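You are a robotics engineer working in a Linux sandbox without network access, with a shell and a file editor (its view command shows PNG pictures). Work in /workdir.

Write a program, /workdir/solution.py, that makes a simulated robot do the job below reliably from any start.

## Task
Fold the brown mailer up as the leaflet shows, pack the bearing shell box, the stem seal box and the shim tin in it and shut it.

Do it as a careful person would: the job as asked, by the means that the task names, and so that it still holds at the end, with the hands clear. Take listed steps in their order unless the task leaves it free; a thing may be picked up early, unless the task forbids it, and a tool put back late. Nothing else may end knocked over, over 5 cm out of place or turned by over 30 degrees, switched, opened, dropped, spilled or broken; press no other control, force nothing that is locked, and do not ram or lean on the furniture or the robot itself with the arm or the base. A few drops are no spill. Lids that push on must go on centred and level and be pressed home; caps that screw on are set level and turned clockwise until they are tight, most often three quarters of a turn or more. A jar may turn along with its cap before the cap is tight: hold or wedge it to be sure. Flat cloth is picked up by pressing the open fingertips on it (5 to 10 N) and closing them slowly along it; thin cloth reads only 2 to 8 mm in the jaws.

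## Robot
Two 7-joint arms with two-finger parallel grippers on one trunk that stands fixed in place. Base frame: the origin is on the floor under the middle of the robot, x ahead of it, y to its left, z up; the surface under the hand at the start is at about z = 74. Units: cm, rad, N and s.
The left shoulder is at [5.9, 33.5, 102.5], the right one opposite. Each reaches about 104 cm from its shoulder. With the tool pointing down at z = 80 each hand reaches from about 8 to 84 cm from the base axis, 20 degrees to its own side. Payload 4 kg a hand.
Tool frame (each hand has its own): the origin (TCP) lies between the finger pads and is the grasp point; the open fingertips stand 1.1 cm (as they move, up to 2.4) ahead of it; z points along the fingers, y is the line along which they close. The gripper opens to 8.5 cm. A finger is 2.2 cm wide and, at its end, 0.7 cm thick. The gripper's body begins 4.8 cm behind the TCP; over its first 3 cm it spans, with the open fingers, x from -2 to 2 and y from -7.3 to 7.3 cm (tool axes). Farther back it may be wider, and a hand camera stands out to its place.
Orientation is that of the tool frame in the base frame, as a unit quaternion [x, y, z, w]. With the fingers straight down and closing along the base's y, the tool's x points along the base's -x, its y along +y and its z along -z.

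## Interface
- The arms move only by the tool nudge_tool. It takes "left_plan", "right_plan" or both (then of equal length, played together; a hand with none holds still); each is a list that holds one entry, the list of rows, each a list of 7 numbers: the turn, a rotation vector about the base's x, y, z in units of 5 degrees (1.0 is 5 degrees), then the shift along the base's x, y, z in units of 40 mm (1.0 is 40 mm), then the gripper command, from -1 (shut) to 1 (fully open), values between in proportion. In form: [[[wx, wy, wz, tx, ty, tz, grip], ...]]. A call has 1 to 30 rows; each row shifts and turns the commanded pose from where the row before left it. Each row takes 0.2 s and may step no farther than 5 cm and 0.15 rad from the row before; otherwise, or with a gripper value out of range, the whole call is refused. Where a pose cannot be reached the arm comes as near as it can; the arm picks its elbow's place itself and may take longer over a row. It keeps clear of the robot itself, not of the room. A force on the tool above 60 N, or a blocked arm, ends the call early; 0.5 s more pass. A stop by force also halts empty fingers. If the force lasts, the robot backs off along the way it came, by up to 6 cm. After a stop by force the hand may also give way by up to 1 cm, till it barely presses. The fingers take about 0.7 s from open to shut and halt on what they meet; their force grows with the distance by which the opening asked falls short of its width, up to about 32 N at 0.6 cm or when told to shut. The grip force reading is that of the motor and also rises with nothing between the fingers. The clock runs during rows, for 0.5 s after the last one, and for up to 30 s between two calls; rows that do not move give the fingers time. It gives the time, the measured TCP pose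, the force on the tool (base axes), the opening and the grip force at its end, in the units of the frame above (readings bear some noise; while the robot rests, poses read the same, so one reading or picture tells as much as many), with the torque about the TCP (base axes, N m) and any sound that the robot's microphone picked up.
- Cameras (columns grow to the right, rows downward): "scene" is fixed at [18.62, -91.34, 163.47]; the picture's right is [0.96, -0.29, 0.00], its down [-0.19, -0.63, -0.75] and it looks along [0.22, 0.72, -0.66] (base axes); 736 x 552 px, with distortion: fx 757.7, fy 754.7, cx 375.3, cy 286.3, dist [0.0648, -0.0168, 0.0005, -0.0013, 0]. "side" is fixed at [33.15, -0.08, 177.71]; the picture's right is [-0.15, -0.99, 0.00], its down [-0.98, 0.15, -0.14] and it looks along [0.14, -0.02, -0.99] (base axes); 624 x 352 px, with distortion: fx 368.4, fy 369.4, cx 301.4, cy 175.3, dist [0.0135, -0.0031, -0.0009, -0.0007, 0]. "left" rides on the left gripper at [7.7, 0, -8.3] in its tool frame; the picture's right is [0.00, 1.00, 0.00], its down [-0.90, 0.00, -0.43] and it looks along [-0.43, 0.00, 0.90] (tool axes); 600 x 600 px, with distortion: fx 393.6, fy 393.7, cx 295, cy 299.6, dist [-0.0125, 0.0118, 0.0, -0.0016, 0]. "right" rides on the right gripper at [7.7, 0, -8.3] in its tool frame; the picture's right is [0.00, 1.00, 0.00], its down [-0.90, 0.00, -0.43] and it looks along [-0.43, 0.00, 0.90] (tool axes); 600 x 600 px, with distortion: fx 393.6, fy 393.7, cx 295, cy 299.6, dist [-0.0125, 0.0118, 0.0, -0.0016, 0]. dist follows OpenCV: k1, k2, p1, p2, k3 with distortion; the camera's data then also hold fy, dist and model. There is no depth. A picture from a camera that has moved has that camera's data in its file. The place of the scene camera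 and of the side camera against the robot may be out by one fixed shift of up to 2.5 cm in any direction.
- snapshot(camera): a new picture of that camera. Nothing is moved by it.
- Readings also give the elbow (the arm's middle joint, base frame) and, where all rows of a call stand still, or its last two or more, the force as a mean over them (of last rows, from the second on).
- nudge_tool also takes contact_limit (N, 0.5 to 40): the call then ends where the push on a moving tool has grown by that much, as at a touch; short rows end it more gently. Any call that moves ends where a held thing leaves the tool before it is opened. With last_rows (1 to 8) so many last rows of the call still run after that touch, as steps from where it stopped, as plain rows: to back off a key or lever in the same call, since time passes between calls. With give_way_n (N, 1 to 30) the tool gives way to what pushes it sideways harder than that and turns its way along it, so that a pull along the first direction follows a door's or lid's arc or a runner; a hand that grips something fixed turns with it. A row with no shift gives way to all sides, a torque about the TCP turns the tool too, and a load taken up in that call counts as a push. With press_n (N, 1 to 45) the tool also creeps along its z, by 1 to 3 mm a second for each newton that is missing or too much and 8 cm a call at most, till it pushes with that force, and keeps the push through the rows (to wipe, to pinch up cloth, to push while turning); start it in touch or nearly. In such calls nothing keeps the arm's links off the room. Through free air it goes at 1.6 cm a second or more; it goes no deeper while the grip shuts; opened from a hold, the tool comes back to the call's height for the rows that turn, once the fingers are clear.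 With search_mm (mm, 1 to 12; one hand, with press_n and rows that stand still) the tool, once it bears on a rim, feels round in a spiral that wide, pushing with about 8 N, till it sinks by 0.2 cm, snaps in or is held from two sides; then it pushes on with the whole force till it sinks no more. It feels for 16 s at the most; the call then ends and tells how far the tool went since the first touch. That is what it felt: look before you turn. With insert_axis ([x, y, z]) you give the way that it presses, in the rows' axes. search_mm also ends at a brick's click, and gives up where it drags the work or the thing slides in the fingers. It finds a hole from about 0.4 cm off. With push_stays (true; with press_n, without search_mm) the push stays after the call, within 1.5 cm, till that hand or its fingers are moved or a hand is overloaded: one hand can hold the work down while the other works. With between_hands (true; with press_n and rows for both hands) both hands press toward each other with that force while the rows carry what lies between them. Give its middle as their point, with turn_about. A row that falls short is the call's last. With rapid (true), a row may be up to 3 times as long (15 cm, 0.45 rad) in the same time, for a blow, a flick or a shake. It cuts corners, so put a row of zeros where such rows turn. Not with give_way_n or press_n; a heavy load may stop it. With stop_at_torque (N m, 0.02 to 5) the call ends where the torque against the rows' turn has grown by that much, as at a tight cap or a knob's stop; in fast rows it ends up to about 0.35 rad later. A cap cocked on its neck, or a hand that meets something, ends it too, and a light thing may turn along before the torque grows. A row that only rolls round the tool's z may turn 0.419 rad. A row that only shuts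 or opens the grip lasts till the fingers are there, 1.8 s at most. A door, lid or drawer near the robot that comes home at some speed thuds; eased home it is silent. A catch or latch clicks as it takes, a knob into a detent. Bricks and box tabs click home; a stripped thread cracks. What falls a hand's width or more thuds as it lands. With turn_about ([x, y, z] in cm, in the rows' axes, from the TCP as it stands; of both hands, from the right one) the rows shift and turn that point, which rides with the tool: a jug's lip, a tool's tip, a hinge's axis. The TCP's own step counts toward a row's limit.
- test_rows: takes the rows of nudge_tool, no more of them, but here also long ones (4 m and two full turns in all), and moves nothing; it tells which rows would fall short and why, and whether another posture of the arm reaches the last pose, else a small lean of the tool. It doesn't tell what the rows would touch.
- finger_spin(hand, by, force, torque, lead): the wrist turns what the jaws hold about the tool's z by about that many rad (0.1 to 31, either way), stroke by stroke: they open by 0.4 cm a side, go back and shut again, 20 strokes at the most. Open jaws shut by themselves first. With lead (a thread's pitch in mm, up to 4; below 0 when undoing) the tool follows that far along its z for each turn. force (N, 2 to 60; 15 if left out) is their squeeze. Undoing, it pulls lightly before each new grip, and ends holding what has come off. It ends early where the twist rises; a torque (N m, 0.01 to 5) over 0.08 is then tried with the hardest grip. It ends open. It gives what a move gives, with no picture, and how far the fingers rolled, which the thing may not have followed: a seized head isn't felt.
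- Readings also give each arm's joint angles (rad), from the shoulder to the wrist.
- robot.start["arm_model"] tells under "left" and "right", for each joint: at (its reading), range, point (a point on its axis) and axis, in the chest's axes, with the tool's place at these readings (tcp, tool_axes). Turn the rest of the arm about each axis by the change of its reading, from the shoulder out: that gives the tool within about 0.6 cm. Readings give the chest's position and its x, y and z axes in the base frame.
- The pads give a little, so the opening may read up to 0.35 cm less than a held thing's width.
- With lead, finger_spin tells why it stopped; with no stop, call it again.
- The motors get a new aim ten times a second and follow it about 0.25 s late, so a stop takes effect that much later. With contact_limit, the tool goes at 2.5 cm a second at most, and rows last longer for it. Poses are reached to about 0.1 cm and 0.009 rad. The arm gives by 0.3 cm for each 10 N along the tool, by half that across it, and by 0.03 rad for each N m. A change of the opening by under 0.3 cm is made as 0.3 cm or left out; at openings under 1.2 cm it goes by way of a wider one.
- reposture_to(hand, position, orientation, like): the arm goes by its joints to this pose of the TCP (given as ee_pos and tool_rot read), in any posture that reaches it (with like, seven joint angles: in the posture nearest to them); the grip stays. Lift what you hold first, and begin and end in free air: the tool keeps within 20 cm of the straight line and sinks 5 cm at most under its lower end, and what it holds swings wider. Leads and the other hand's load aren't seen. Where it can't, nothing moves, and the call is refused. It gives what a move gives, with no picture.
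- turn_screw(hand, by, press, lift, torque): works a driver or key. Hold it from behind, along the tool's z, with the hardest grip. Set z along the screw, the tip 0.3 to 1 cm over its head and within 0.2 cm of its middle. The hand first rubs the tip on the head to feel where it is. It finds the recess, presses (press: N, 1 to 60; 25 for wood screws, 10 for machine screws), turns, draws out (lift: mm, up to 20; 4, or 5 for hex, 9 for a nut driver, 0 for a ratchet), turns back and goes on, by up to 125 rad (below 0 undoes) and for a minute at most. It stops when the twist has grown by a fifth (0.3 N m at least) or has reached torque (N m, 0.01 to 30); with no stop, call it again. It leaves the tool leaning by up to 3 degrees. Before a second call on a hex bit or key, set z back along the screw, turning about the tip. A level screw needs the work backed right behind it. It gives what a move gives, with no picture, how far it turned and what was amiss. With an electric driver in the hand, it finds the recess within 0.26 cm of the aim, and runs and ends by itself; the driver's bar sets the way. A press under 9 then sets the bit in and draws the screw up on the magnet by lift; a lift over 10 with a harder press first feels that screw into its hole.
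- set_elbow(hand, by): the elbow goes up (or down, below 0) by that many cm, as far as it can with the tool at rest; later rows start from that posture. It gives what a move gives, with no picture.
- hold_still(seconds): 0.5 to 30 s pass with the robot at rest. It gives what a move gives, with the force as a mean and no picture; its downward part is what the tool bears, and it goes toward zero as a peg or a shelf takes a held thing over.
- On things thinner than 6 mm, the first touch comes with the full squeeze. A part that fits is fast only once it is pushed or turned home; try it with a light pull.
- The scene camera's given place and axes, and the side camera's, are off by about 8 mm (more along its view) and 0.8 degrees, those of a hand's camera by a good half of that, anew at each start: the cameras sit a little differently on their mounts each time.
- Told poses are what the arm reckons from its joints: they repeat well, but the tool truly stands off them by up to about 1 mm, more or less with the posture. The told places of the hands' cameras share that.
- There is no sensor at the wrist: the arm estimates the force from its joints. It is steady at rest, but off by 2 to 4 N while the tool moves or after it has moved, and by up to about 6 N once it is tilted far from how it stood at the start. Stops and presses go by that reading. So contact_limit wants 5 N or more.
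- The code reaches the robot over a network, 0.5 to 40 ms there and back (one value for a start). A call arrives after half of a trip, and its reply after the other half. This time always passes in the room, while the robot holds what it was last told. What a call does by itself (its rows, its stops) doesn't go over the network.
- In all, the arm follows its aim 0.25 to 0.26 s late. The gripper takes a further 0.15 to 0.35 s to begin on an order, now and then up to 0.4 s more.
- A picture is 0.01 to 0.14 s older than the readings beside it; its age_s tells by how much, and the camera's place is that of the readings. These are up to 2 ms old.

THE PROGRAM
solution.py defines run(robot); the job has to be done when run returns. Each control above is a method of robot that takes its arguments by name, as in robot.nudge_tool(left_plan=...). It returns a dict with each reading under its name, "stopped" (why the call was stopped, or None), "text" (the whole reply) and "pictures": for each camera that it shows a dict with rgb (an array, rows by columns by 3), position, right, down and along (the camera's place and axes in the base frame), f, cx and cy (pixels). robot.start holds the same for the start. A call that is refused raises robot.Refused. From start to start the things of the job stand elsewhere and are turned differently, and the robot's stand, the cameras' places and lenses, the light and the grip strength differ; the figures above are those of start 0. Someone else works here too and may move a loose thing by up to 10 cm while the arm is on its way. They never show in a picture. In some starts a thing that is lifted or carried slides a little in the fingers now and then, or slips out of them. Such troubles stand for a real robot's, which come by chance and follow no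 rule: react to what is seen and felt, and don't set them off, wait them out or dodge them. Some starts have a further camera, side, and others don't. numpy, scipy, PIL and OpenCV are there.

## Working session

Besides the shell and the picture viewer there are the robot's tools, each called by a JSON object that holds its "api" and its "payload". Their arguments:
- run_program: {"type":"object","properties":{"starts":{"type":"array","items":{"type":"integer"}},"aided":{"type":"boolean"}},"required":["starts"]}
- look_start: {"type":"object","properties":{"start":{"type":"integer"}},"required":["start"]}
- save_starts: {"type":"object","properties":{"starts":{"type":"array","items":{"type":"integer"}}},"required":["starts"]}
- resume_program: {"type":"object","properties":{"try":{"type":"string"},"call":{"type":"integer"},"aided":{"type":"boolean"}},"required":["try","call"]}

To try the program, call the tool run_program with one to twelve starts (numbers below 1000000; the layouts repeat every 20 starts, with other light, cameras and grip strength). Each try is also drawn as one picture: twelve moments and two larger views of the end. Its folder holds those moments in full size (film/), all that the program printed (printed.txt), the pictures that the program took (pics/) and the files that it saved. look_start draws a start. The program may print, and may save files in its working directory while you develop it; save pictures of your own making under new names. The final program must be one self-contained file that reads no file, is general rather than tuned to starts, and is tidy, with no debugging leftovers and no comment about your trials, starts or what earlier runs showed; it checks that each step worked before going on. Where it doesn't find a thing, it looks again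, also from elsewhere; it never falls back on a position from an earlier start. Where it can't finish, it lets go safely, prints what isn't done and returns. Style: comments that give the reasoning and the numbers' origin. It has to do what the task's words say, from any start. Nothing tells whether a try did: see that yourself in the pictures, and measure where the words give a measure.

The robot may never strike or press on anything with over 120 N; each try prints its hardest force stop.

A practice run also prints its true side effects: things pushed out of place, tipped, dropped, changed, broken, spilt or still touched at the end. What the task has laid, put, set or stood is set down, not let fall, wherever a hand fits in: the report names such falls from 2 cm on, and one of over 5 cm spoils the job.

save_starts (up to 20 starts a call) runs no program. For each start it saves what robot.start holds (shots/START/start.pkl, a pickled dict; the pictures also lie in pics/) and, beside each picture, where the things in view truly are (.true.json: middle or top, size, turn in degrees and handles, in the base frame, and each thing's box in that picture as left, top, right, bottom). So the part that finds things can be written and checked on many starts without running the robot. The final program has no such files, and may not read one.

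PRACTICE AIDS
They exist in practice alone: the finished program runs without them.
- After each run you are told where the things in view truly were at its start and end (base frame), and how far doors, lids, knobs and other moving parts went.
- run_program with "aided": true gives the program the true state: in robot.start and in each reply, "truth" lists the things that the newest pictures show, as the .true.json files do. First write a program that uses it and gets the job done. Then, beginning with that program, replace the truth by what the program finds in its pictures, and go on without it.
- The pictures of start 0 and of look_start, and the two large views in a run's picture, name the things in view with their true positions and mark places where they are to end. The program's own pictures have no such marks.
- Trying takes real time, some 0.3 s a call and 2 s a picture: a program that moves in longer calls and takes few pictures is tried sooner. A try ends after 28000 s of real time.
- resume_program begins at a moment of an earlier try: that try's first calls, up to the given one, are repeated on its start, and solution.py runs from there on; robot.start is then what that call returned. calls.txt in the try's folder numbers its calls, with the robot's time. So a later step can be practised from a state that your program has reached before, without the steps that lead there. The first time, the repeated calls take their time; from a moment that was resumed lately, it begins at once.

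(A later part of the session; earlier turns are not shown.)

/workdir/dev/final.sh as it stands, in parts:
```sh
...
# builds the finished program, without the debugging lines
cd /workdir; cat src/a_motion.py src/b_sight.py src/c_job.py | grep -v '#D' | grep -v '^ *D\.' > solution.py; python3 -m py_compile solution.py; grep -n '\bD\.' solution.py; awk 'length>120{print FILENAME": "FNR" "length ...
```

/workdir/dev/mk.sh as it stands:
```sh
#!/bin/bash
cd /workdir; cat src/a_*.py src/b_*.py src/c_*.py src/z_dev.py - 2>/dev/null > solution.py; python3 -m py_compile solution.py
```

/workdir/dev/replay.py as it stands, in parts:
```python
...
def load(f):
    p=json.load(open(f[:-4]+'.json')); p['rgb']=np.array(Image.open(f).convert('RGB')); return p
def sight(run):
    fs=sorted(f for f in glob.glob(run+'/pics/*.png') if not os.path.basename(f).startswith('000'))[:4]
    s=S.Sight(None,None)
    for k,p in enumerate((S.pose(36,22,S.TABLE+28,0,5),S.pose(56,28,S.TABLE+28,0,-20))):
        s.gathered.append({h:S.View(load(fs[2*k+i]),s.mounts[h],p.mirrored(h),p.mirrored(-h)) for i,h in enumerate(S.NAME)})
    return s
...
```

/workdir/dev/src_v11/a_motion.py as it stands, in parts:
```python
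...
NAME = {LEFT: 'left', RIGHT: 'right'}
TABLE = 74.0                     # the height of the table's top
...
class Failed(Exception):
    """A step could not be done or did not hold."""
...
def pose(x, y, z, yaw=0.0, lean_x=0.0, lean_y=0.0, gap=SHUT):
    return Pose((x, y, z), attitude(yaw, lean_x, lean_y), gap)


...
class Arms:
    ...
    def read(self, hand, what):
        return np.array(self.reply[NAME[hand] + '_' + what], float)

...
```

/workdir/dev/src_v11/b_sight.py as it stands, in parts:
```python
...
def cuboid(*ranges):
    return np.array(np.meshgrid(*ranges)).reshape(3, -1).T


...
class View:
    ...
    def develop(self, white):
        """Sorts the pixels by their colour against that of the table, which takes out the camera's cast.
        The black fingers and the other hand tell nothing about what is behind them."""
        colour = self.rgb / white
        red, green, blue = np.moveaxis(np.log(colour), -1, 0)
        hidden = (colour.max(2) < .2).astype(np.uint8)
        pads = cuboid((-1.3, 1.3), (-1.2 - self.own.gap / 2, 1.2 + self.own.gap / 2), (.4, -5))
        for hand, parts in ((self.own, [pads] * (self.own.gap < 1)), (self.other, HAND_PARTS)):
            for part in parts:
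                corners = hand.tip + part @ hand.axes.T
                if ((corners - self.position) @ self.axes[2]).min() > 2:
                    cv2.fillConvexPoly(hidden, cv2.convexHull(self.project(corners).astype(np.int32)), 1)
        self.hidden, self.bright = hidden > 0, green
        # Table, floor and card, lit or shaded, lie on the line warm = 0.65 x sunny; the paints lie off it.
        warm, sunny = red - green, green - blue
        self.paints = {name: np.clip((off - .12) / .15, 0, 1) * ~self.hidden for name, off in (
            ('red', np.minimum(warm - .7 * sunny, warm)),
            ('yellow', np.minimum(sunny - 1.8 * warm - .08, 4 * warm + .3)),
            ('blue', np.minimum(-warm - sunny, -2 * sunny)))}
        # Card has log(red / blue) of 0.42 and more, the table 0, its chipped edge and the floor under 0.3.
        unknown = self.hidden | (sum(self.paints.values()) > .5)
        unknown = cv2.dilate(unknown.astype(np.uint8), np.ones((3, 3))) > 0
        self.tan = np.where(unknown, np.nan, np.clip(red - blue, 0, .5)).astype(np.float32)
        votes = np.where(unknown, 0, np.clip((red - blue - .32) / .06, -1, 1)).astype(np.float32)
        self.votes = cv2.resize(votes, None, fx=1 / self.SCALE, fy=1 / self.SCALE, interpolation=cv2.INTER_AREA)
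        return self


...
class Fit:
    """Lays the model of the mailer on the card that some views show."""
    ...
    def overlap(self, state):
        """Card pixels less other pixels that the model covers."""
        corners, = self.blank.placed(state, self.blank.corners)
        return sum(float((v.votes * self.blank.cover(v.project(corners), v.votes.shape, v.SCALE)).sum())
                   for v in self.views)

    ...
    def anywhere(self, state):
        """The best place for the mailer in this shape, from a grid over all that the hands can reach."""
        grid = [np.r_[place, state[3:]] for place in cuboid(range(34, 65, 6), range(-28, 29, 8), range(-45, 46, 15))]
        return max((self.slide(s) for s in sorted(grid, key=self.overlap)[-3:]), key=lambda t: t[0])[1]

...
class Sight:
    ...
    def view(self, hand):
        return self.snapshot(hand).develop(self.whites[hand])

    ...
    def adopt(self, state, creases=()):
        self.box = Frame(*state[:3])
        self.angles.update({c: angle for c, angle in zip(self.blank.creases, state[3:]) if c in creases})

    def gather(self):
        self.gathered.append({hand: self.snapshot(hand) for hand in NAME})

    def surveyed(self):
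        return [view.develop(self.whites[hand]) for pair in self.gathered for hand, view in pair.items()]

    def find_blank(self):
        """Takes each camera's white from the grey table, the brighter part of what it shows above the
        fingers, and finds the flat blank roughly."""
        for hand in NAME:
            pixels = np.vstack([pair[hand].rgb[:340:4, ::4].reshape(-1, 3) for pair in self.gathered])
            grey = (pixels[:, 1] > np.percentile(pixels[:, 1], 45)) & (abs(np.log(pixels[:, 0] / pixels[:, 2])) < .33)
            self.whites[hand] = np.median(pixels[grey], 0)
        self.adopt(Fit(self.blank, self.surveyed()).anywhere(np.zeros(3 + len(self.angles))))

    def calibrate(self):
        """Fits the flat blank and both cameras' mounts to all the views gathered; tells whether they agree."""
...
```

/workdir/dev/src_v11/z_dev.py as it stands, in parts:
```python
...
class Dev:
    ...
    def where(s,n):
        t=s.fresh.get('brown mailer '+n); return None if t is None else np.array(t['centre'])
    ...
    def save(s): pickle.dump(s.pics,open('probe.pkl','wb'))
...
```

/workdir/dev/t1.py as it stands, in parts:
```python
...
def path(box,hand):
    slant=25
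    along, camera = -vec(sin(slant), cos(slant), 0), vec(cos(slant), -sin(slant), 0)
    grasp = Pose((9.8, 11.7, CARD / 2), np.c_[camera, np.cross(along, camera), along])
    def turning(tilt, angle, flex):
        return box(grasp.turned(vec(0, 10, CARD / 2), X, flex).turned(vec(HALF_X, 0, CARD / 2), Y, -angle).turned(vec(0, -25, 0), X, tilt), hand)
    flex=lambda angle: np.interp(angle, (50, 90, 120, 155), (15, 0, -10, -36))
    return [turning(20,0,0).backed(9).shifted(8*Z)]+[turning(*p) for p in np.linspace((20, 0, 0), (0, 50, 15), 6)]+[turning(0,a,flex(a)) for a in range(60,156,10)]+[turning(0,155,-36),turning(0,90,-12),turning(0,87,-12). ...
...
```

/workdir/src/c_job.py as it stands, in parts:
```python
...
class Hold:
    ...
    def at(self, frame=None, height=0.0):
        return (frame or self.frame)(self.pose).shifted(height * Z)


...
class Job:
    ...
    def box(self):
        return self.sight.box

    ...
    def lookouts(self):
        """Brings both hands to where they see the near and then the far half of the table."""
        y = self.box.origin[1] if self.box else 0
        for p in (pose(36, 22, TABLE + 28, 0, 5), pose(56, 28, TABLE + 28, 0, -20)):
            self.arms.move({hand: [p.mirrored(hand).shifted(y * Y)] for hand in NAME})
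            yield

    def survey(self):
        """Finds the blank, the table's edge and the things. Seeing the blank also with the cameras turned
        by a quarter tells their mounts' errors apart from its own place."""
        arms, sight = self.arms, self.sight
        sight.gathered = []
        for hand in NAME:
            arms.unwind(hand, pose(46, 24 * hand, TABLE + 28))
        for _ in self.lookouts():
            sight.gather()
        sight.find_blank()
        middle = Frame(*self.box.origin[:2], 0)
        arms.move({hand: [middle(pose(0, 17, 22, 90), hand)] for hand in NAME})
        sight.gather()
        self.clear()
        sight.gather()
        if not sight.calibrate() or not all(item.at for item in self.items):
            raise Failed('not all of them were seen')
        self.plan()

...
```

View /workdir/dev/a.png

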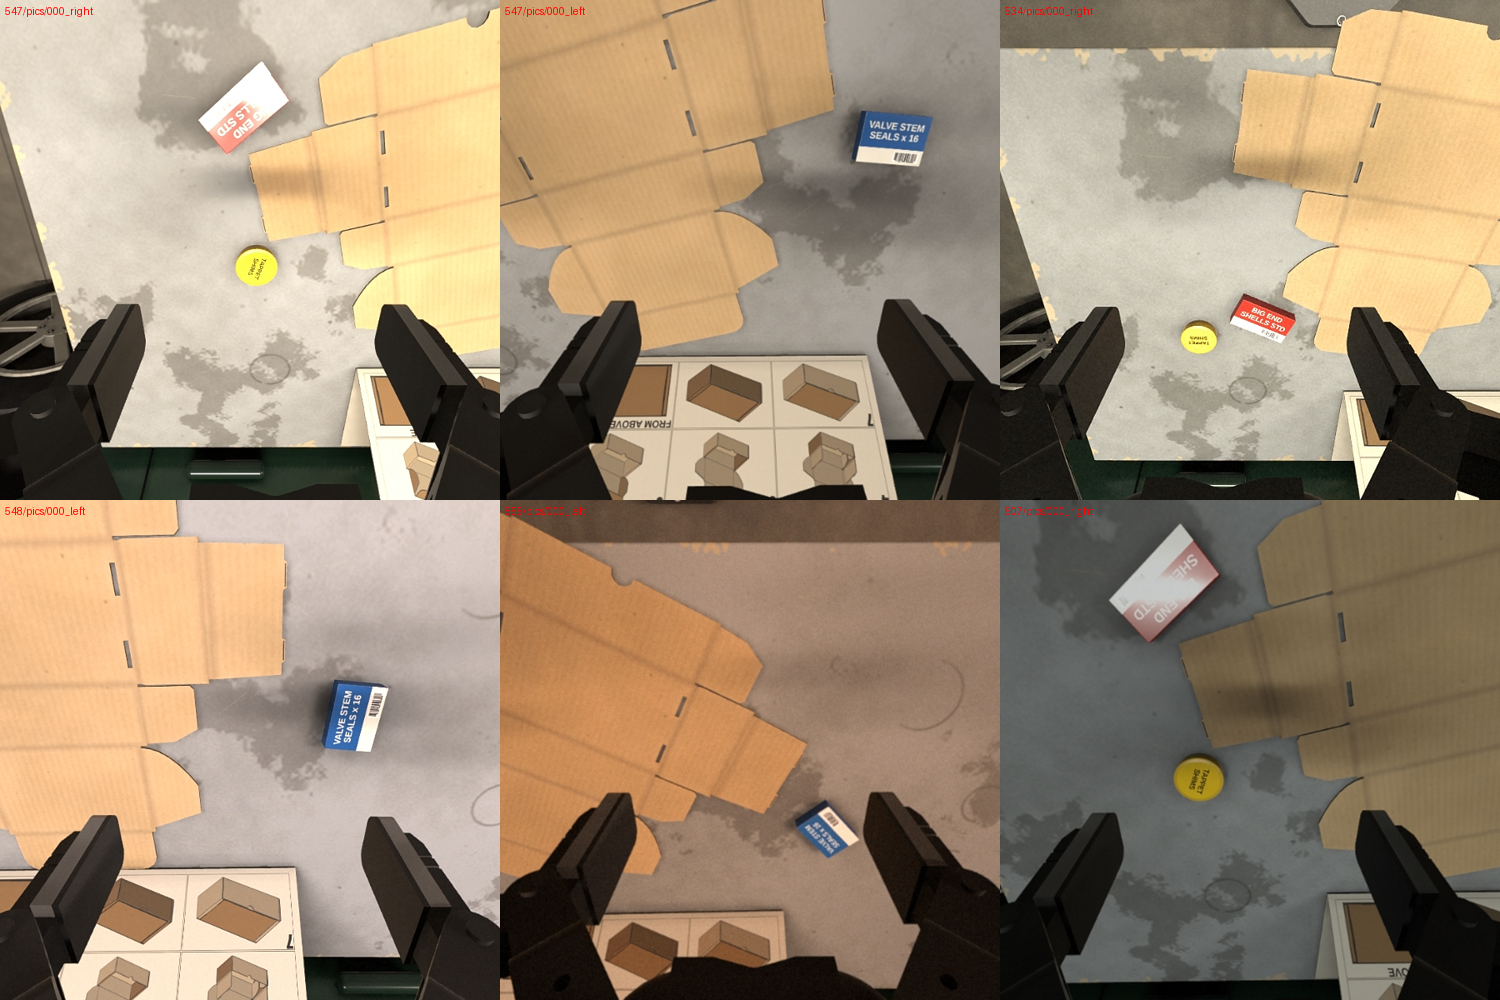

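```bash
cd /workdir; python3 - <<'E'
p='src/b_sight.py'; s=open(p).read()
def rep(a,b):
    global s
    assert s.count(a)==1,a
    s=s.replace(a,b)
rep("""        self.hidden, self.bright = hidden > 0, green
        # Table, floor and card, lit or shaded, lie on the line warm = 0.65 x sunny; the paints lie off it.
        warm, sunny = red - green, green - blue
""","""        # Table, floor and card, lit or shaded, lie on the line warm = 0.65 x sunny; the paints lie off it.
        # A channel that is overexposed is raised to that line, as far as card goes along it (sunny 0.3).
        full = self.rgb > 250
        green = np.where(full[..., 1], np.maximum(green, blue), green)
        red = np.where(full[..., 0], np.maximum(red, green + .65 * np.clip(green - blue, 0, .3)), red)
        warm, sunny = red - green, green - blue
        self.hidden, self.bright = hidden > 0, green
""")
rep("""        \"\"\"Takes each camera's white from the grey table, the brighter part of what it shows above the
        fingers, and finds the flat blank roughly.\"\"\"
        for hand in NAME:
            pixels = np.vstack([pair[hand].rgb[:340:4, ::4].reshape(-1, 3) for pair in self.gathered])
            grey = (pixels[:, 1] > np.percentile(pixels[:, 1], 45)) & (abs(np.log(pixels[:, 0] / pixels[:, 2])) < .33)
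            self.whites[hand] = np.median(pixels[grey], 0)
        self.adopt(Fit(self.blank, self.surveyed()).anywhere(np.zeros(3 + len(self.angles))))
""","""        \"\"\"Takes each camera's white from the table and finds the flat blank roughly; tells whether it has.
        Whatever a camera's cast, the table is the bluest of the large, bright things that it shows above
        the fingers: by log(red / blue), floor and leaflet are 0.12 warmer. It is a third of them at least.\"\"\"
        for hand in NAME:
            pixels = np.vstack([pair[hand].rgb[:340:4, ::4].reshape(-1, 3) for pair in self.gathered])
            pixels = pixels[pixels[:, 1] > .7 * np.percentile(pixels[:, 1], 90)]
            tan = np.log(pixels[:, 0] / pixels[:, 2])
            self.whites[hand] = np.median(pixels[abs(tan - np.percentile(tan, 15)) < .06], 0)
        fit = Fit(self.blank, self.surveyed())
        state = fit.anywhere(np.zeros(3 + len(self.angles)))
        # Nearly all the card in view is the blank; the rest is the leaflet's drawings.
        found = fit.overlap(state) > .5 * sum(np.maximum(view.votes, 0).sum() for view in fit.views)
        if found:
            self.adopt(state)
        return found
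""")
open(p,'w').write(s)
p='src/c_job.py'; s=open(p).read()
rep("""        \"\"\"Brings both hands to where they see the near and then the far half of the table.\"\"\"
        y = self.box.origin[1] if self.box else 0
        for p in (pose(36, 22, TABLE + 28, 0, 5), pose(56, 28, TABLE + 28, 0, -20)):
""","""        \"\"\"Brings both hands in turn to where they see the table's near half, its far half and its ends.\"\"\"
        y = self.box.origin[1] if self.box else 0
        for p in (pose(36, 22, TABLE + 28, 0, 5), pose(56, 28, TABLE + 28, 0, -20),
                  pose(46, 28, TABLE + 28, 0, -5, -20)):
""")
rep("""        for _ in self.lookouts():
            sight.gather()
        sight.find_blank()
""","""        for _ in self.lookouts():
            sight.gather()
            if len(sight.gathered) > 1 and sight.find_blank():
                break
        else:
            raise Failed('the blank is nowhere to be seen')
""")
open(p,'w').write(s)
E
cat src/a_motion.py src/b_sight.py src/c_job.py | grep -v '#D' | grep -v '^ *D\.' > dev/cand.py
cat > dev/wtest.py <<'E'
import sys,pickle,numpy as np,cv2
sys.argv=[sys.argv[0],'x','/workdir/dev/cand.py']; sys.path.insert(0,'dev')
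from replay import S,load,sight
W=pickle.load(open('dev/wset.pkl','rb')); np.set_printoptions(precision=2,suppress=True,linewidth=200)
rng=np.random.default_rng(0); rows=[]
for n,(run,fs,t) in sorted(W.items()):
    if n<200 and n!=158: continue
    for mode in (0,1):
        s=sight(run); g=[]
        if mode:
            s.find_blank(); s.box=None
            for h in S.NAME:
                c,ti,G=rng.choice([-.3,0,.4]),rng.uniform(-.05,.15),rng.choice([90,150,225])
                gain=G*np.exp([(c-ti)/2,0,(-c-ti)/2])/s.whites[h]; g+=[c,G]
                for pair in s.gathered: pair[h].rgb=np.clip((pair[h].rgb-4)*gain,0,255).astype(np.float32)+4
        ok=s.find_blank(); fit=S.Fit(s.blank,s.surveyed())
        if not ok: print(n,mode,'NOT FOUND',g); continue
        st=s.state(); ratio=fit.overlap(st)/sum(np.maximum(v.votes,0).sum() for v in fit.views)
        good=s.calibrate(); err=s.state()[:3]-t
        import json,glob
        T={x['name']:x for f in glob.glob('shots/%d/pics/*.true.json'%(n%20)) for x in json.load(open(f))['things']}
        e=[np.linalg.norm(i.at.origin[:2]-T[i.name]['centre'][:2]) if i.at else 99 for i in s.items]
        print(n,mode,'%.2f'%ratio,good,err,'edge %.1f'%s.edge,np.array(e),np.array(g))
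E
time python3 dev/wtest.py
```

```text
158 0 0.89 True [0.27 0.09 0.49] edge 25.4 [0.35 0.38 0.27] []
158 1 0.89 True [0.28 0.1  0.48] edge 25.4 [0.36 0.38 0.27] [  0.4 150.   -0.3  90. ]
200 0 0.90 True [ 0.41 -0.02  0.46] edge 30.5 [0.56 0.48 0.52] []
200 1 0.90 True [ 0.42 -0.02  0.45] edge 30.5 [0.56 0.48 0.52] [ -0.3 225.    0.  150. ]
201 0 0.90 True [-0.34  0.25  0.02] edge 44.7 [0.28 0.56 0.31] []
201 1 0.89 True [-0.43  0.27  0.06] edge 44.6 [0.32 0.69 0.39] [  0.  150.   -0.3 225. ]
204 0 0.88 True [0.2  0.02 0.13] edge 40.2 [0.13 0.3  0.28] []
204 1 0.84 True [ 0.18 -0.04  0.11] edge 40.2 [0.13 0.3  0.31] [  0.  225.    0.4 225. ]
210 0 0.89 True [-0.01 -0.04  0.05] edge 25.1 [0.21 0.14 0.16] []
210 1 0.83 True [-0.02 -0.03  0.06] edge 25.1 [0.21 1.41 0.16] [ -0.3 225.   -0.3  90. ]
212 0 0.87 True [-0.05  0.06 -0.2 ] edge 29.9 [0.11 0.22 0.06] []
212 1 0.86 True [-0.06  0.05 -0.2 ] edge 29.9 [0.14 0.22 0.06] [  0.   90.   -0.3 225. ]
218 0 0.89 True [-0.05  0.06  0.41] edge 25.0 [0.06 0.23 0.06] []
218 1 0.89 True [-0.07  0.08  0.42] edge 25.0 [0.19 0.35 0.07] [ -0.3 150.    0.  225. ]
300 0 0.91 True [-0.07 -0.05  0.54] edge 30.0 [0.22 0.25 0.04] []
300 1 0.90 True [-0.08 -0.07  0.53] edge 30.0 [0.22 0.3  0.02] [  0.  225.    0.4 225. ]
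301 0 0.90 True [-0.16  0.28  0.04] edge 44.8 [0.24 0.4  0.31] []
301 1 0.91 True [-0.41  0.23 -0.05] edge 44.6 [0.33 0.39 0.43] [  0.4  90.    0.4 150. ]
302 0 0.90 True [ 0.12  0.11 -0.42] edge 35.2 [0.12 0.16 0.18] []
302 1 0.90 True [ 0.12  0.11 -0.42] edge 35.2 [1.33 0.16 0.12] [  0.  150.   -0.3 225. ]
303 0 0.88 True [0.21 0.29 0.07] edge 25.3 [0.41 0.5  0.38] []
303 1 0.89 True [0.22 0.29 0.07] edge 25.3 [0.41 0.5  0.38] [  0.4 150.    0.4 150. ]
304 0 0.88 True [0.39 0.27 0.16] edge 40.4 [0.4  0.56 0.42] []
304 1 0.88 True [0.4  0.27 0.16] edge 40.4 [0.4  0.56 0.42] [  0.4 150.   -0.3  90. ]
305 0 0.90 True [ 0.42 -0.18  0.43] edge 40.4 [0.6  0.37 0.3 ] []
305 1 0.89 True [ 0.45 -0.18  0.43] edge 40.4 [0.6  0.42 0.3 ] [ -0.3  90.    0.  225. ]
306 0 0.90 True [0.07 0.29 0.18] edge 40.0 [0.33 0.45 0.24] []
306 1 0.88 True [0.07 0.31 0.18] edge 40.1 [0.33 0.44 0.3 ] [  0.4 225.    0.4 150. ]
307 0 0.92 True [-0.01 -0.12 -0.06] edge 30.1 [0.25 0.13 0.19] []
307 1 0.92 True [-0.   -0.12 -0.07] edge 30.1 [0.27 0.12 0.19] [  0.4 150.    0.4  90. ]
308 0 0.91 True [-0.34  0.13  0.02] edge 29.7 [0.14 0.39 0.28] []
308 1 0.90 True [-0.34  0.13  0.02] edge 29.7 [0.14 0.39 0.28] [  0.  150.    0.4  90. ]
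309 0 0.91 True [0.18 0.37 0.25] edge 35.2 [0.4  0.4  0.37] []
309 1 0.91 True [0.19 0.36 0.24] edge 35.2 [0.4  0.4  0.37] [ 0.4 90.   0.4 90. ]
310 0 0.89 True [ 0.03 -0.32  0.05] edge 25.1 [0.56 0.37 0.39] []
310 1 0.89 True [ 0.03 -0.32  0.06] edge 25.1 [0.51 0.37 0.39] [ -0.3 150.    0.  150. ]
311 0 0.90 True [-0.12 -0.34  0.41] edge 29.9 [0.34 0.34 0.39] []
311 1 0.90 True [-0.12 -0.35  0.42] edge 29.9 [0.34 0.4  0.37] [  0.  150.   -0.3 150. ]
312 0 0.88 True [ 0.24 -0.05 -0.24] edge 30.2 [0.29 0.1  0.29] []
312 1 0.84 True [ 0.21 -0.09 -0.26] edge 30.2 [0.33 0.1  0.28] [  0.4 150.    0.  225. ]
313 0 0.90 True [ 0.3  -0.06  0.35] edge 40.3 [0.48 0.38 0.31] []
313 1 0.88 True [ 0.24 -0.05  0.36] edge 40.3 [0.43 0.37 0.31] [  0.4 225.    0.  150. ]
314 0 0.92 True [-0.1  -0.06  0.14] edge 35.0 [0.04 0.1  0.14] []
314 1 0.92 True [-0.06 -0.04  0.15] edge 35.0 [0.04 0.04 0.13] [ -0.3 150.    0.4 225. ]
315 0 0.90 True [-0.09  0.05  0.53] edge 40.0 [0.16 0.05 0.1 ] []
315 1 0.90 True [-0.07  0.07  0.53] edge 40.0 [0.27 0.15 0.1 ] [ -0.3  90.    0.4 225. ]
316 0 0.90 True [-0.02 -0.03  0.34] edge 35.0 [0.18 0.05 0.14] []
316 1 0.90 True [-0.03 -0.06  0.33] edge 35.0 [0.16 0.04 0.14] [  0.4  90.   -0.3 225. ]
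317 0 0.90 True [0.49 0.01 0.45] edge 35.6 [0.59 0.63 0.64] []
317 1 0.90 True [0.52 0.01 0.42] edge 35.6 [0.59 0.63 0.58] [  0.  90.   0. 225.]
318 0 0.89 True [0.16 0.19 0.44] edge 25.3 [0.3  0.39 0.24] []
318 1 0.88 True [0.17 0.2  0.43] edge 25.3 [0.3  0.42 0.28] [ -0.3 150.    0.4 225. ]
319 0 0.92 True [ 0.03  0.14 -0.12] edge 35.1 [0.15 0.13 0.13] []
319 1 0.92 True [ 0.03  0.14 -0.12] edge 35.1 [0.08 0.13 0.13] [  0.4  90.    0.  150. ]
real	1m56.383s
user	1m54.906s
sys	0m0.823s
```

```bash
cd /workdir; python3 - <<'E'
p='src/b_sight.py'; s=open(p).read()
i=s.index("        colour = self.rgb / white\n"); j=s.index("        pads = cuboid((-1.3, 1.3)")
s=s[:i]+"""        colour = np.log(self.rgb / white)
        hidden = (colour.max(2) < np.log(.2)).astype(np.uint8)
"""+s[j:]
i=s.index("        # A channel that is overexposed"); j=s.index("        warm, sunny = red - green")
s=s[:i]+"""        # An overexposed channel is taken to be the brightest, and red is then raised to that line as far
        # as card goes along it (sunny 0.3); else a white label would look blue, and bright card yellow.
        full = self.rgb > 250
        red, green, blue = np.moveaxis(np.where(full, colour.max(2, keepdims=True), colour), -1, 0)
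        red = np.where(full[..., :2].any(2), np.maximum(red, green + .65 * np.clip(green - blue, 0, .3)), red)
"""+s[j:]
open(p,'w').write(s)
E
grep -n 'def develop' -A32 src/b_sight.py
cat src/a_motion.py src/b_sight.py src/c_job.py | grep -v '#D' | grep -v '^ *D\.' > dev/cand.py
sed -i 's/for mode in (0,1):/for mode in (1,):/; s/rng.choice(\[90,150,225\])/rng.choice([215,225,235])/; s/rng.choice(\[-.3,0,.4\])/rng.choice([-.25,0,.15,.35])/' dev/wtest.py; python3 dev/wtest.py
```

```text
133:    def develop(self, white):
134-        """Sorts the pixels by their colour against that of the table, which takes out the camera's cast.
135-        The black fingers and the other hand tell nothing about what is behind them."""
136-        colour = np.log(self.rgb / white)
137-        hidden = (colour.max(2) < np.log(.2)).astype(np.uint8)
138-        pads = cuboid((-1.3, 1.3), (-1.2 - self.own.gap / 2, 1.2 + self.own.gap / 2), (.4, -5))
139-        for hand, parts in ((self.own, [pads] * (self.own.gap < 1)), (self.other, HAND_PARTS)):
140-            for part in parts:
141-                corners = hand.tip + part @ hand.axes.T
142-                if ((corners - self.position) @ self.axes[2]).min() > 2:
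143-                    cv2.fillConvexPoly(hidden, cv2.convexHull(self.project(corners).astype(np.int32)), 1)
144-        # Table, floor and card, lit or shaded, lie on the line warm = 0.65 x sunny; the paints lie off it.
145-        # An overexposed channel is taken to be the brightest, and red is then raised to that line as far
146-        # as card goes along it (sunny 0.3); else a white label would look blue, and bright card yellow.
147-        full = self.rgb > 250
148-        red, green, blue = np.moveaxis(np.where(full, colour.max(2, keepdims=True), colour), -1, 0)
149-        red = np.where(full[..., :2].any(2), np.maximum(red, green + .65 * np.clip(green - blue, 0, .3)), red)
150-        warm, sunny = red - green, green - blue
151-        self.hidden, self.bright = hidden > 0, green
152-        self.paints = {name: np.clip((off - .12) / .15, 0, 1) * ~self.hidden for name, off in (
153-            ('red', np.minimum(warm - .7 * sunny, warm)),
154-            ('yellow', np.minimum(sunny - 1.8 * warm - .08, 4 * warm + .3)),
155-            ('blue', np.minimum(-warm - sunny, -2 * sunny)))}
156-        # Card has log(red / blue) of 0.42 and more, the table 0, its chipped edge and the floor under 0.3.
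157-        unknown = self.hidden | (sum(self.paints.values()) > .5)
158-        unknown = cv2.dilate(unknown.astype(np.uint8), np.ones((3, 3))) > 0
159-        self.tan = np.where(unknown, np.nan, np.clip(red - blue, 0, .5)).astype(np.float32)
160-        votes = np.where(unknown, 0, np.clip((red - blue - .32) / .06, -1, 1)).astype(np.float32)
161-        self.votes = cv2.resize(votes, None, fx=1 / self.SCALE, fy=1 / self.SCALE, interpolation=cv2.INTER_AREA)
162-        return self
163-
164-
165-def climb(score, state, steps, degrees):
158 1 0.88 True [0.28 0.12 0.49] edge 25.4 [0.36 0.46 0.27] [  0.35 225.     0.   215.  ]
200 1 0.89 True [0.4  0.04 0.42] edge 30.5 [0.55 0.46 0.46] [ -0.25 235.     0.15 225.  ]
201 1 0.88 True [-0.44  0.22  0.07] edge 44.6 [0.33 0.69 0.39] [  0.15 225.     0.   235.  ]
204 1 0.80 True [ 0.19 -0.01  0.21] edge 40.2 [0.17 0.31 0.28] [  0.   235.     0.35 235.  ]
210 1 0.89 True [-0.05 -0.04  0.05] edge 25.1 [0.17 0.08 0.16] [ -0.25 235.    -0.25 215.  ]
212 1 0.86 True [-0.21  0.01 -0.2 ] edge 29.8 [0.17 0.34 0.25] [  0.   215.    -0.25 235.  ]
218 1 0.89 True [-0.06  0.04  0.41] edge 25.1 [0.27 0.29 0.06] [  0. 225.   0. 235.]
300 1 0.87 False [-0.11 -0.06  0.56] edge 30.0 [0.21 0.3  0.02] [  0.   235.     0.35 235.  ]
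301 1 0.90 True [-0.27  0.25 -0.02] edge 44.8 [0.28 0.35 0.36] [  0.35 215.     0.35 225.  ]
302 1 0.90 True [-0.02  0.08 -0.43] edge 35.0 [0.   0.04 0.01] [  0.   225.    -0.25 235.  ]
303 1 0.89 True [0.28 0.32 0.09] edge 25.4 [0.45 0.58 0.5 ] [  0.15 225.     0.15 225.  ]
304 1 0.88 True [0.4  0.27 0.16] edge 40.4 [0.4  0.61 0.44] [  0.35 225.     0.   215.  ]
305 1 0.89 True [ 0.46 -0.18  0.42] edge 40.4 [0.6  0.42 0.3 ] [ -0.25 215.     0.   235.  ]
306 1 0.86 True [0.08 0.32 0.21] edge 40.1 [0.37 0.46 0.3 ] [  0.35 235.     0.15 225.  ]
307 1 0.90 True [ 0.05 -0.13 -0.03] edge 30.2 [0.26 0.13 0.19] [  0.35 225.     0.15 215.  ]
308 1 0.75 True [-0.33  0.12  0.03] edge 29.7 [0.2  0.36 0.33] [  0.15 225.     0.35 215.  ]
309 1 0.89 True [0.14 0.37 0.26] edge 35.1 [0.34 0.37 0.29] [  0.35 215.     0.35 215.  ]
310 1 0.89 True [ 0.03 -0.31  0.06] edge 25.1 [0.51 0.33 0.39] [ -0.25 225.     0.15 225.  ]
311 1 0.90 True [-0.14 -0.34  0.42] edge 29.9 [0.34 0.34 0.39] [  0.   225.    -0.25 225.  ]
312 1 0.72 False [ 0.26 -0.22 -0.23] edge 30.2 [0.46 0.05 0.46] [  0.35 225.     0.15 235.  ]
313 1 0.88 True [ 0.2  -0.01  0.36] edge 40.2 [0.34 0.31 0.22] [  0.35 235.     0.   225.  ]
314 1 0.90 True [-0.12 -0.07  0.15] edge 34.9 [0.04 0.1  0.26] [ -0.25 225.     0.15 235.  ]
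315 1 0.88 True [-0.08  0.07  0.56] edge 40.0 [0.22 0.12 0.1 ] [ -0.25 215.     0.35 235.  ]
316 1 0.90 True [-0.08 -0.1   0.39] edge 35.0 [0.1  0.05 0.13] [  0.35 215.    -0.25 235.  ]
317 1 0.90 True [ 0.43 -0.    0.45] edge 35.5 [0.47 0.5  0.51] [  0. 215.   0. 235.]
318 1 0.85 True [0.25 0.13 0.44] edge 25.3 [0.34 0.5  0.27] [ -0.25 225.     0.35 235.  ]
319 1 0.91 True [ 0.04  0.15 -0.11] edge 35.1 [0.08 0.13 0.15] [  0.35 215.     0.15 225.  ]
```

```bash
cd /workdir; for r in 093_start314 093_start315 092_start302; do echo $r; cat runs/$r/printed.txt; ls runs/$r/pics | grep png | sed 's/.png//; s/_left/L/; s/_right/R/' | tr '\n' ' '; echo; done; sed -n '255,315p' runs/093_start315/calls.txt | awk '{printf "%s:%s%s ",$1,$2,substr($4,1,2)}'
```

```text
093_start314
While raising the left wall: it did not hold.
While packing the stem seal box: the left hand lost what it held.
The mailer is folded, packed and shut.
000L 000R 000_scene 000_side 004L 005R 008L 009R 011L 012R 015L 016R 019R 021R 031R 038L 052L 053R 061R 082L 083R 091R 096L 097R 104L 122L 123R 131R 148L 149R 156L 168L 169R 176L 187L 188R 195R 206L 207R 213L 256L 257R 264R 281L 282R 284R 286R 290R 294L 295R 302R 304L 305R 307L 309L 313L 320L 321R 323L 324R 332L 337L 338R 341L 343L 347L 350R 351L 358L 360L 361R 369R 373L 374R 376L 377R 379L 380R 383R 385R 389R 393L 394R 399R 401L 402R 408L 429L 430R 436R 448L 449R 464L 465R 
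093_start315
While packing the stem seal box: the left hand lost what it held.
The mailer is folded, packed and shut.
000L 000R 000_scene 000_side 005L 006R 008L 009R 012L 013R 015L 016R 019R 021R 031R 038L 043L 044R 049L 063L 064R 073R 094L 095R 103R 108L 109R 116L 133L 134R 142R 159L 160R 167L 179L 180R 186R 198L 199R 205L 233L 234R 241R 258L 259R 261R 263R 270R 272R 276R 279L 280R 288R 290L 291R 293L 295L 299L 305L 306R 308L 309R 313L 315L 319L 322R 323L 330L 333L 334R 336R 338R 342R 345L 346R 351R 353L 354R 361L 382L 383R 390R 402L 403R 418L 419R 
092_start302
While packing the stem seal box: the stem seal box could not be taken.
The mailer is folded, packed and shut.
000L 000R 000_scene 000_side 005L 006R 008L 009R 012L 013R 015L 016R 021L 026L 027R 032L 046L 047R 055L 076L 077R 085R 090L 091R 098L 116L 117R 125R 142L 143R 150L 162L 163R 171R 182L 183R 190L 219L 220R 227R 250L 251R 254R 256R 260R 263L 264R 272R 274L 275R 277L 279L 286L 292L 293R 295L 296R 298L 299R 301L 302R 305L 307L 315L 319L 321L 325L 328R 329L 337L 339L 340R 342R 344R 348R 351L 352R 357R 359L 360R 367L 387L 389R 395R 407L 408R 423L 424R 
255:507.8nu 256:509.1nu 257:511.4nu 258:511.4sn 259:515.0nu 260:516.9nu 261:520.6nu 262:522.0nu 263:522.7nu 264:522.7sn 265:522.8sn 266:523.8nu 267:523.8sn 268:523.9sn 269:524.8nu 270:526.7nu 271:526.7sn 272:528.3nu 273:528.3sn 274:529.6nu 275:530.9nu 276:532.8nu 277:532.8sn 278:535.6nu 279:536.3nu 280:536.3sn 281:536.5sn 282:539.1nu 283:543.4nu 284:545.1nu 285:547.0nu 286:548.9nu 287:550.2nu 288:550.3sn 289:552.5nu 290:552.5sn 291:552.5sn 292:555.7nu 293:555.7sn 294:557.1nu 295:557.1sn 296:558.1nu 297:559.5nu 298:561.2nu 299:561.2sn 300:566.0nu 301:566.7nu 302:566.7sn 303:566.9sn 304:569.5nu 305:574.0nu 306:575.8nu 307:577.2nu 308:577.2sn 309:579.6nu 310:579.6sn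 311:579.7sn 312:584.3nu 313:586.8nu 314:588.9nu 315:589.6nu 
```

```bash
cd /workdir; python3 - <<'E'
from PIL import Image, ImageDraw
R=[('093_start315',['295_left','299_left','305_left','306_right','313_left']),('093_start314',['309_left','313_left','320_left','321_right','332_left']),('092_start302',['277_left','279_left','286_left','292_left','305_left'])]
W=Image.new('RGB',(5*380,3*380))
for j,(r,fs) in enumerate(R):
  for i,f in enumerate(fs):
    im=Image.open('runs/%s/pics/%s.png'%(r,f)).convert('RGB').resize((380,380))
    ImageDraw.Draw(im).text((5,5),r+' '+f,fill=(255,0,0))
    W.paste(im,(i*380,j*380))
W.save('dev/a.png')
E
```

```text
(no output)
```

View /workdir/dev/a.png

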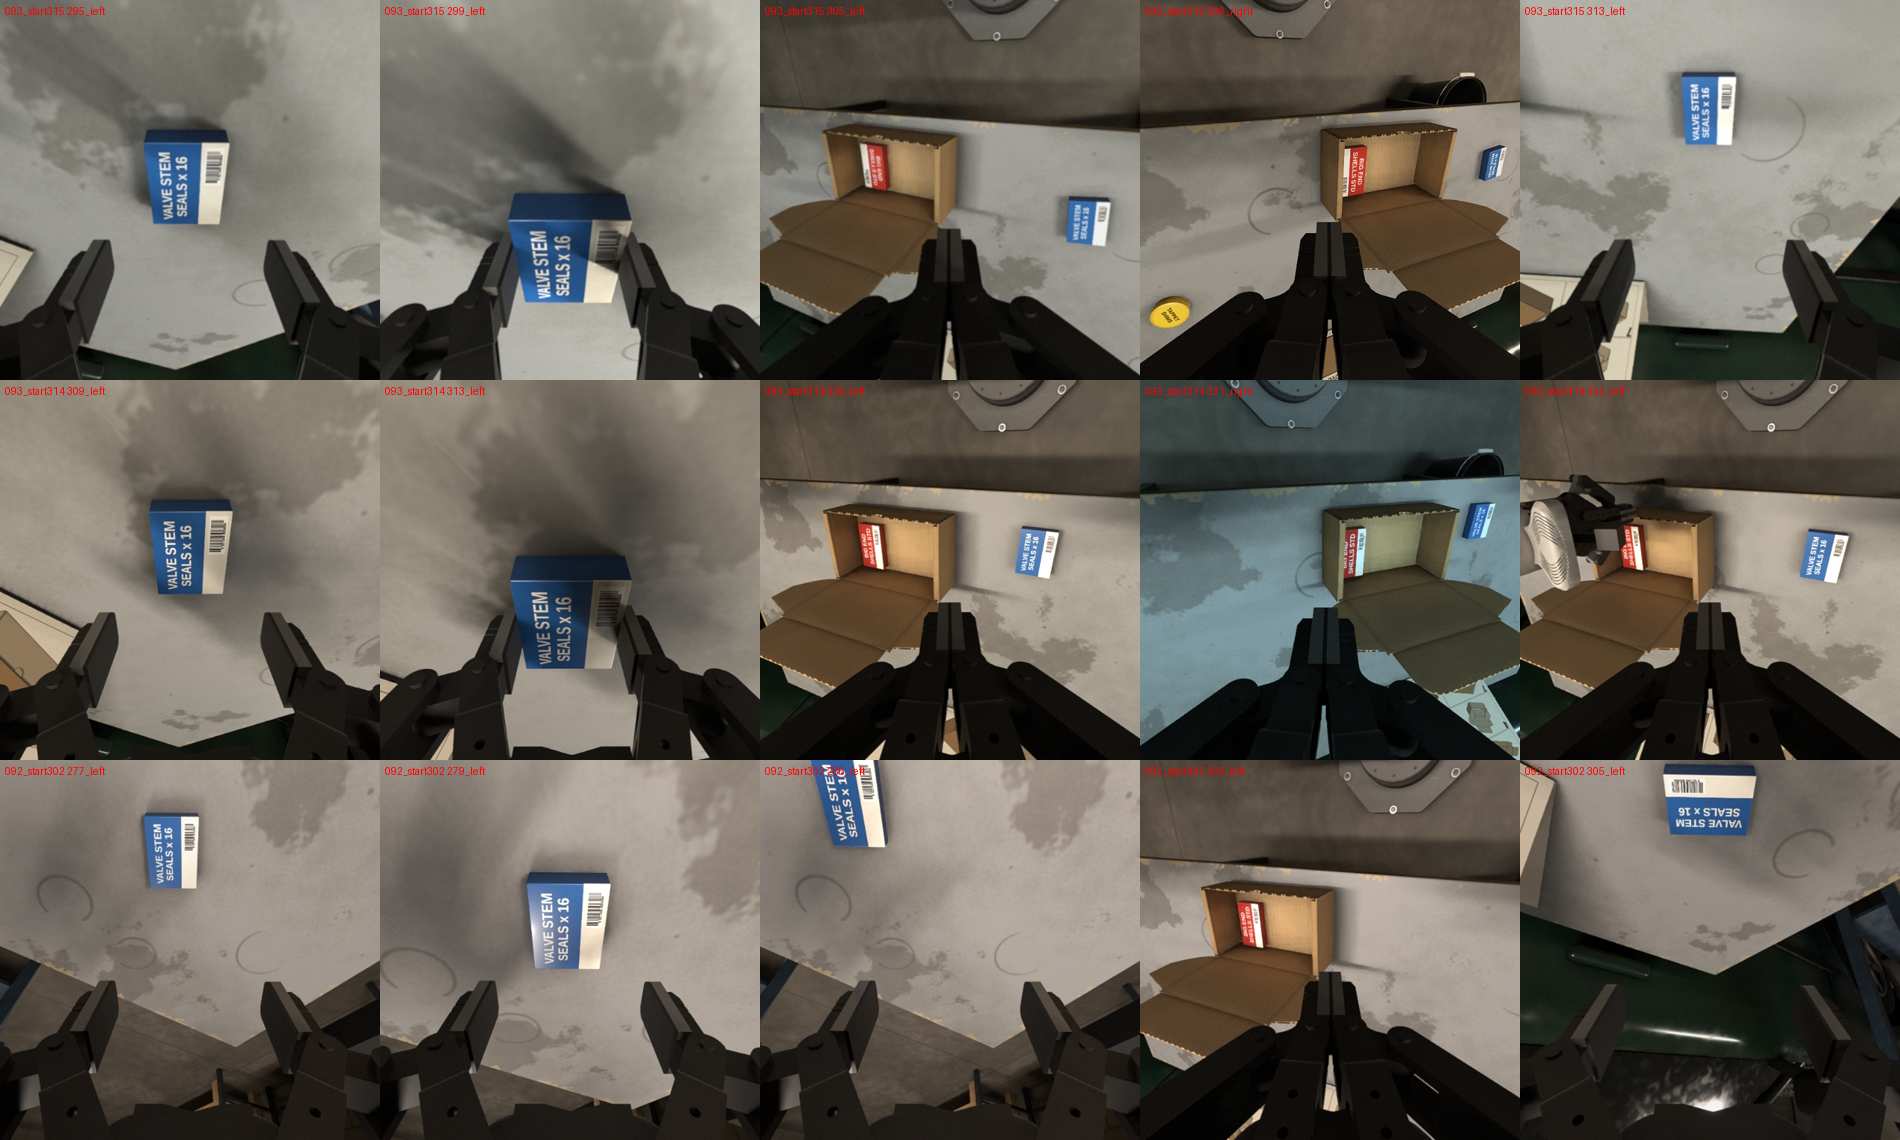

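```bash
cd /workdir; echo 'def test(j): j.do()' | dev/mk.sh; cat dev/sum.sh dev/log.sh; head -30 dev/summ.py
```

```text
#!/bin/bash
# compact digest of a run's logs
cd /workdir/runs; for d in $1_*; do echo "#### $d $(grep -h '^END' $d/log.txt | cut -c1-150)"
grep -h -v '^END' $d/log.txt | awk '
/^== /{ if(match($0,/q[01]\.[0-9]+/)){q=substr($0,RSTART+1,4)+0; if(q<mq||!mq)mq=q}
   if(match($0,/err\[[^]]*\]/)){e=substr($0,RSTART+4,RLENGTH-5); split(e,a," "); for(i=1;i<=3;i++){v=a[i]<0?-a[i]:a[i]; if(v>m[i])m[i]=v}; if(a[1]>.45||a[1]<-.45||a[2]>.55||a[2]<-.55||a[3]>1.5||a[3]<-1.5)print substr($0,1,150)}
   if(match($0,/[lr]w=[0-9\/]+$/))w=w" "substr($0,RSTART,RLENGTH); next}
/^   [0-9][0-9][0-9]_/{ if(match($0,/err\[[^]]*\]/)){e=substr($0,RSTART+4,RLENGTH-5); split(e,a," "); if(a[1]^2+a[2]^2>.2||a[3]^2>9)print}else if(/None/)print; next}
/alike/{al=al" "$2; next} /^palm/{p=p" "$3; next} /^park/{pk++; next} /in box/{sub(/  in box [a-z ]*/,""); ib=ib" "substr($0,1,index($0,"]")); next}
/^(--|held|deep|hold|158|0\.[0-9]|1\.[0-9]|caught|[0-9]+ g|plan|shut [0-9]|   edge|  picked|  set|  note: heard: click)/{next}
{print substr($0,1,170)}
END{print "  minq",mq,"maxerr",m[1],m[2],m[3],"| alike",al,"| palm",p,"| parks",pk,"|",w,"|",ib}'; done
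#!/bin/bash
# prints the newest run's log(s) compactly
cd /workdir/runs; n=$(ls | tail -1 | cut -d_ -f1); for d in ${1:-$n}_*; do echo "#### $d"; cut -c1-190 $d/log.txt | sed 's/joints.*call/call/' | awk '/^ +call/{printf " %s %s",$1,$2; next} {printf "\n%s",$0}' | grep -v '^$' | grep -v "${2:-zzzz}"; done
import json,glob,pickle,numpy as np
for s in range(20):
    th={}
    for f in glob.glob(f'shots/{s}/pics/*.true.json'):
        for t in json.load(open(f))['things']: th[t['name']]=t
    d=pickle.load(open(f'shots/{s}/start.pkl','rb'))
    print('==',s,list(d['pictures']),d['left_ee_pos'],d['right_ee_pos'],d['chest position'],d['chest axes'][0], {k:v['rgb'].shape for k,v in d['pictures'].items()})
    for n,t in th.items():
        if 'moves' not in t: print('   ',n,t.get('centre',t.get('top')),t.get('size'),t.get('yaw'))
```

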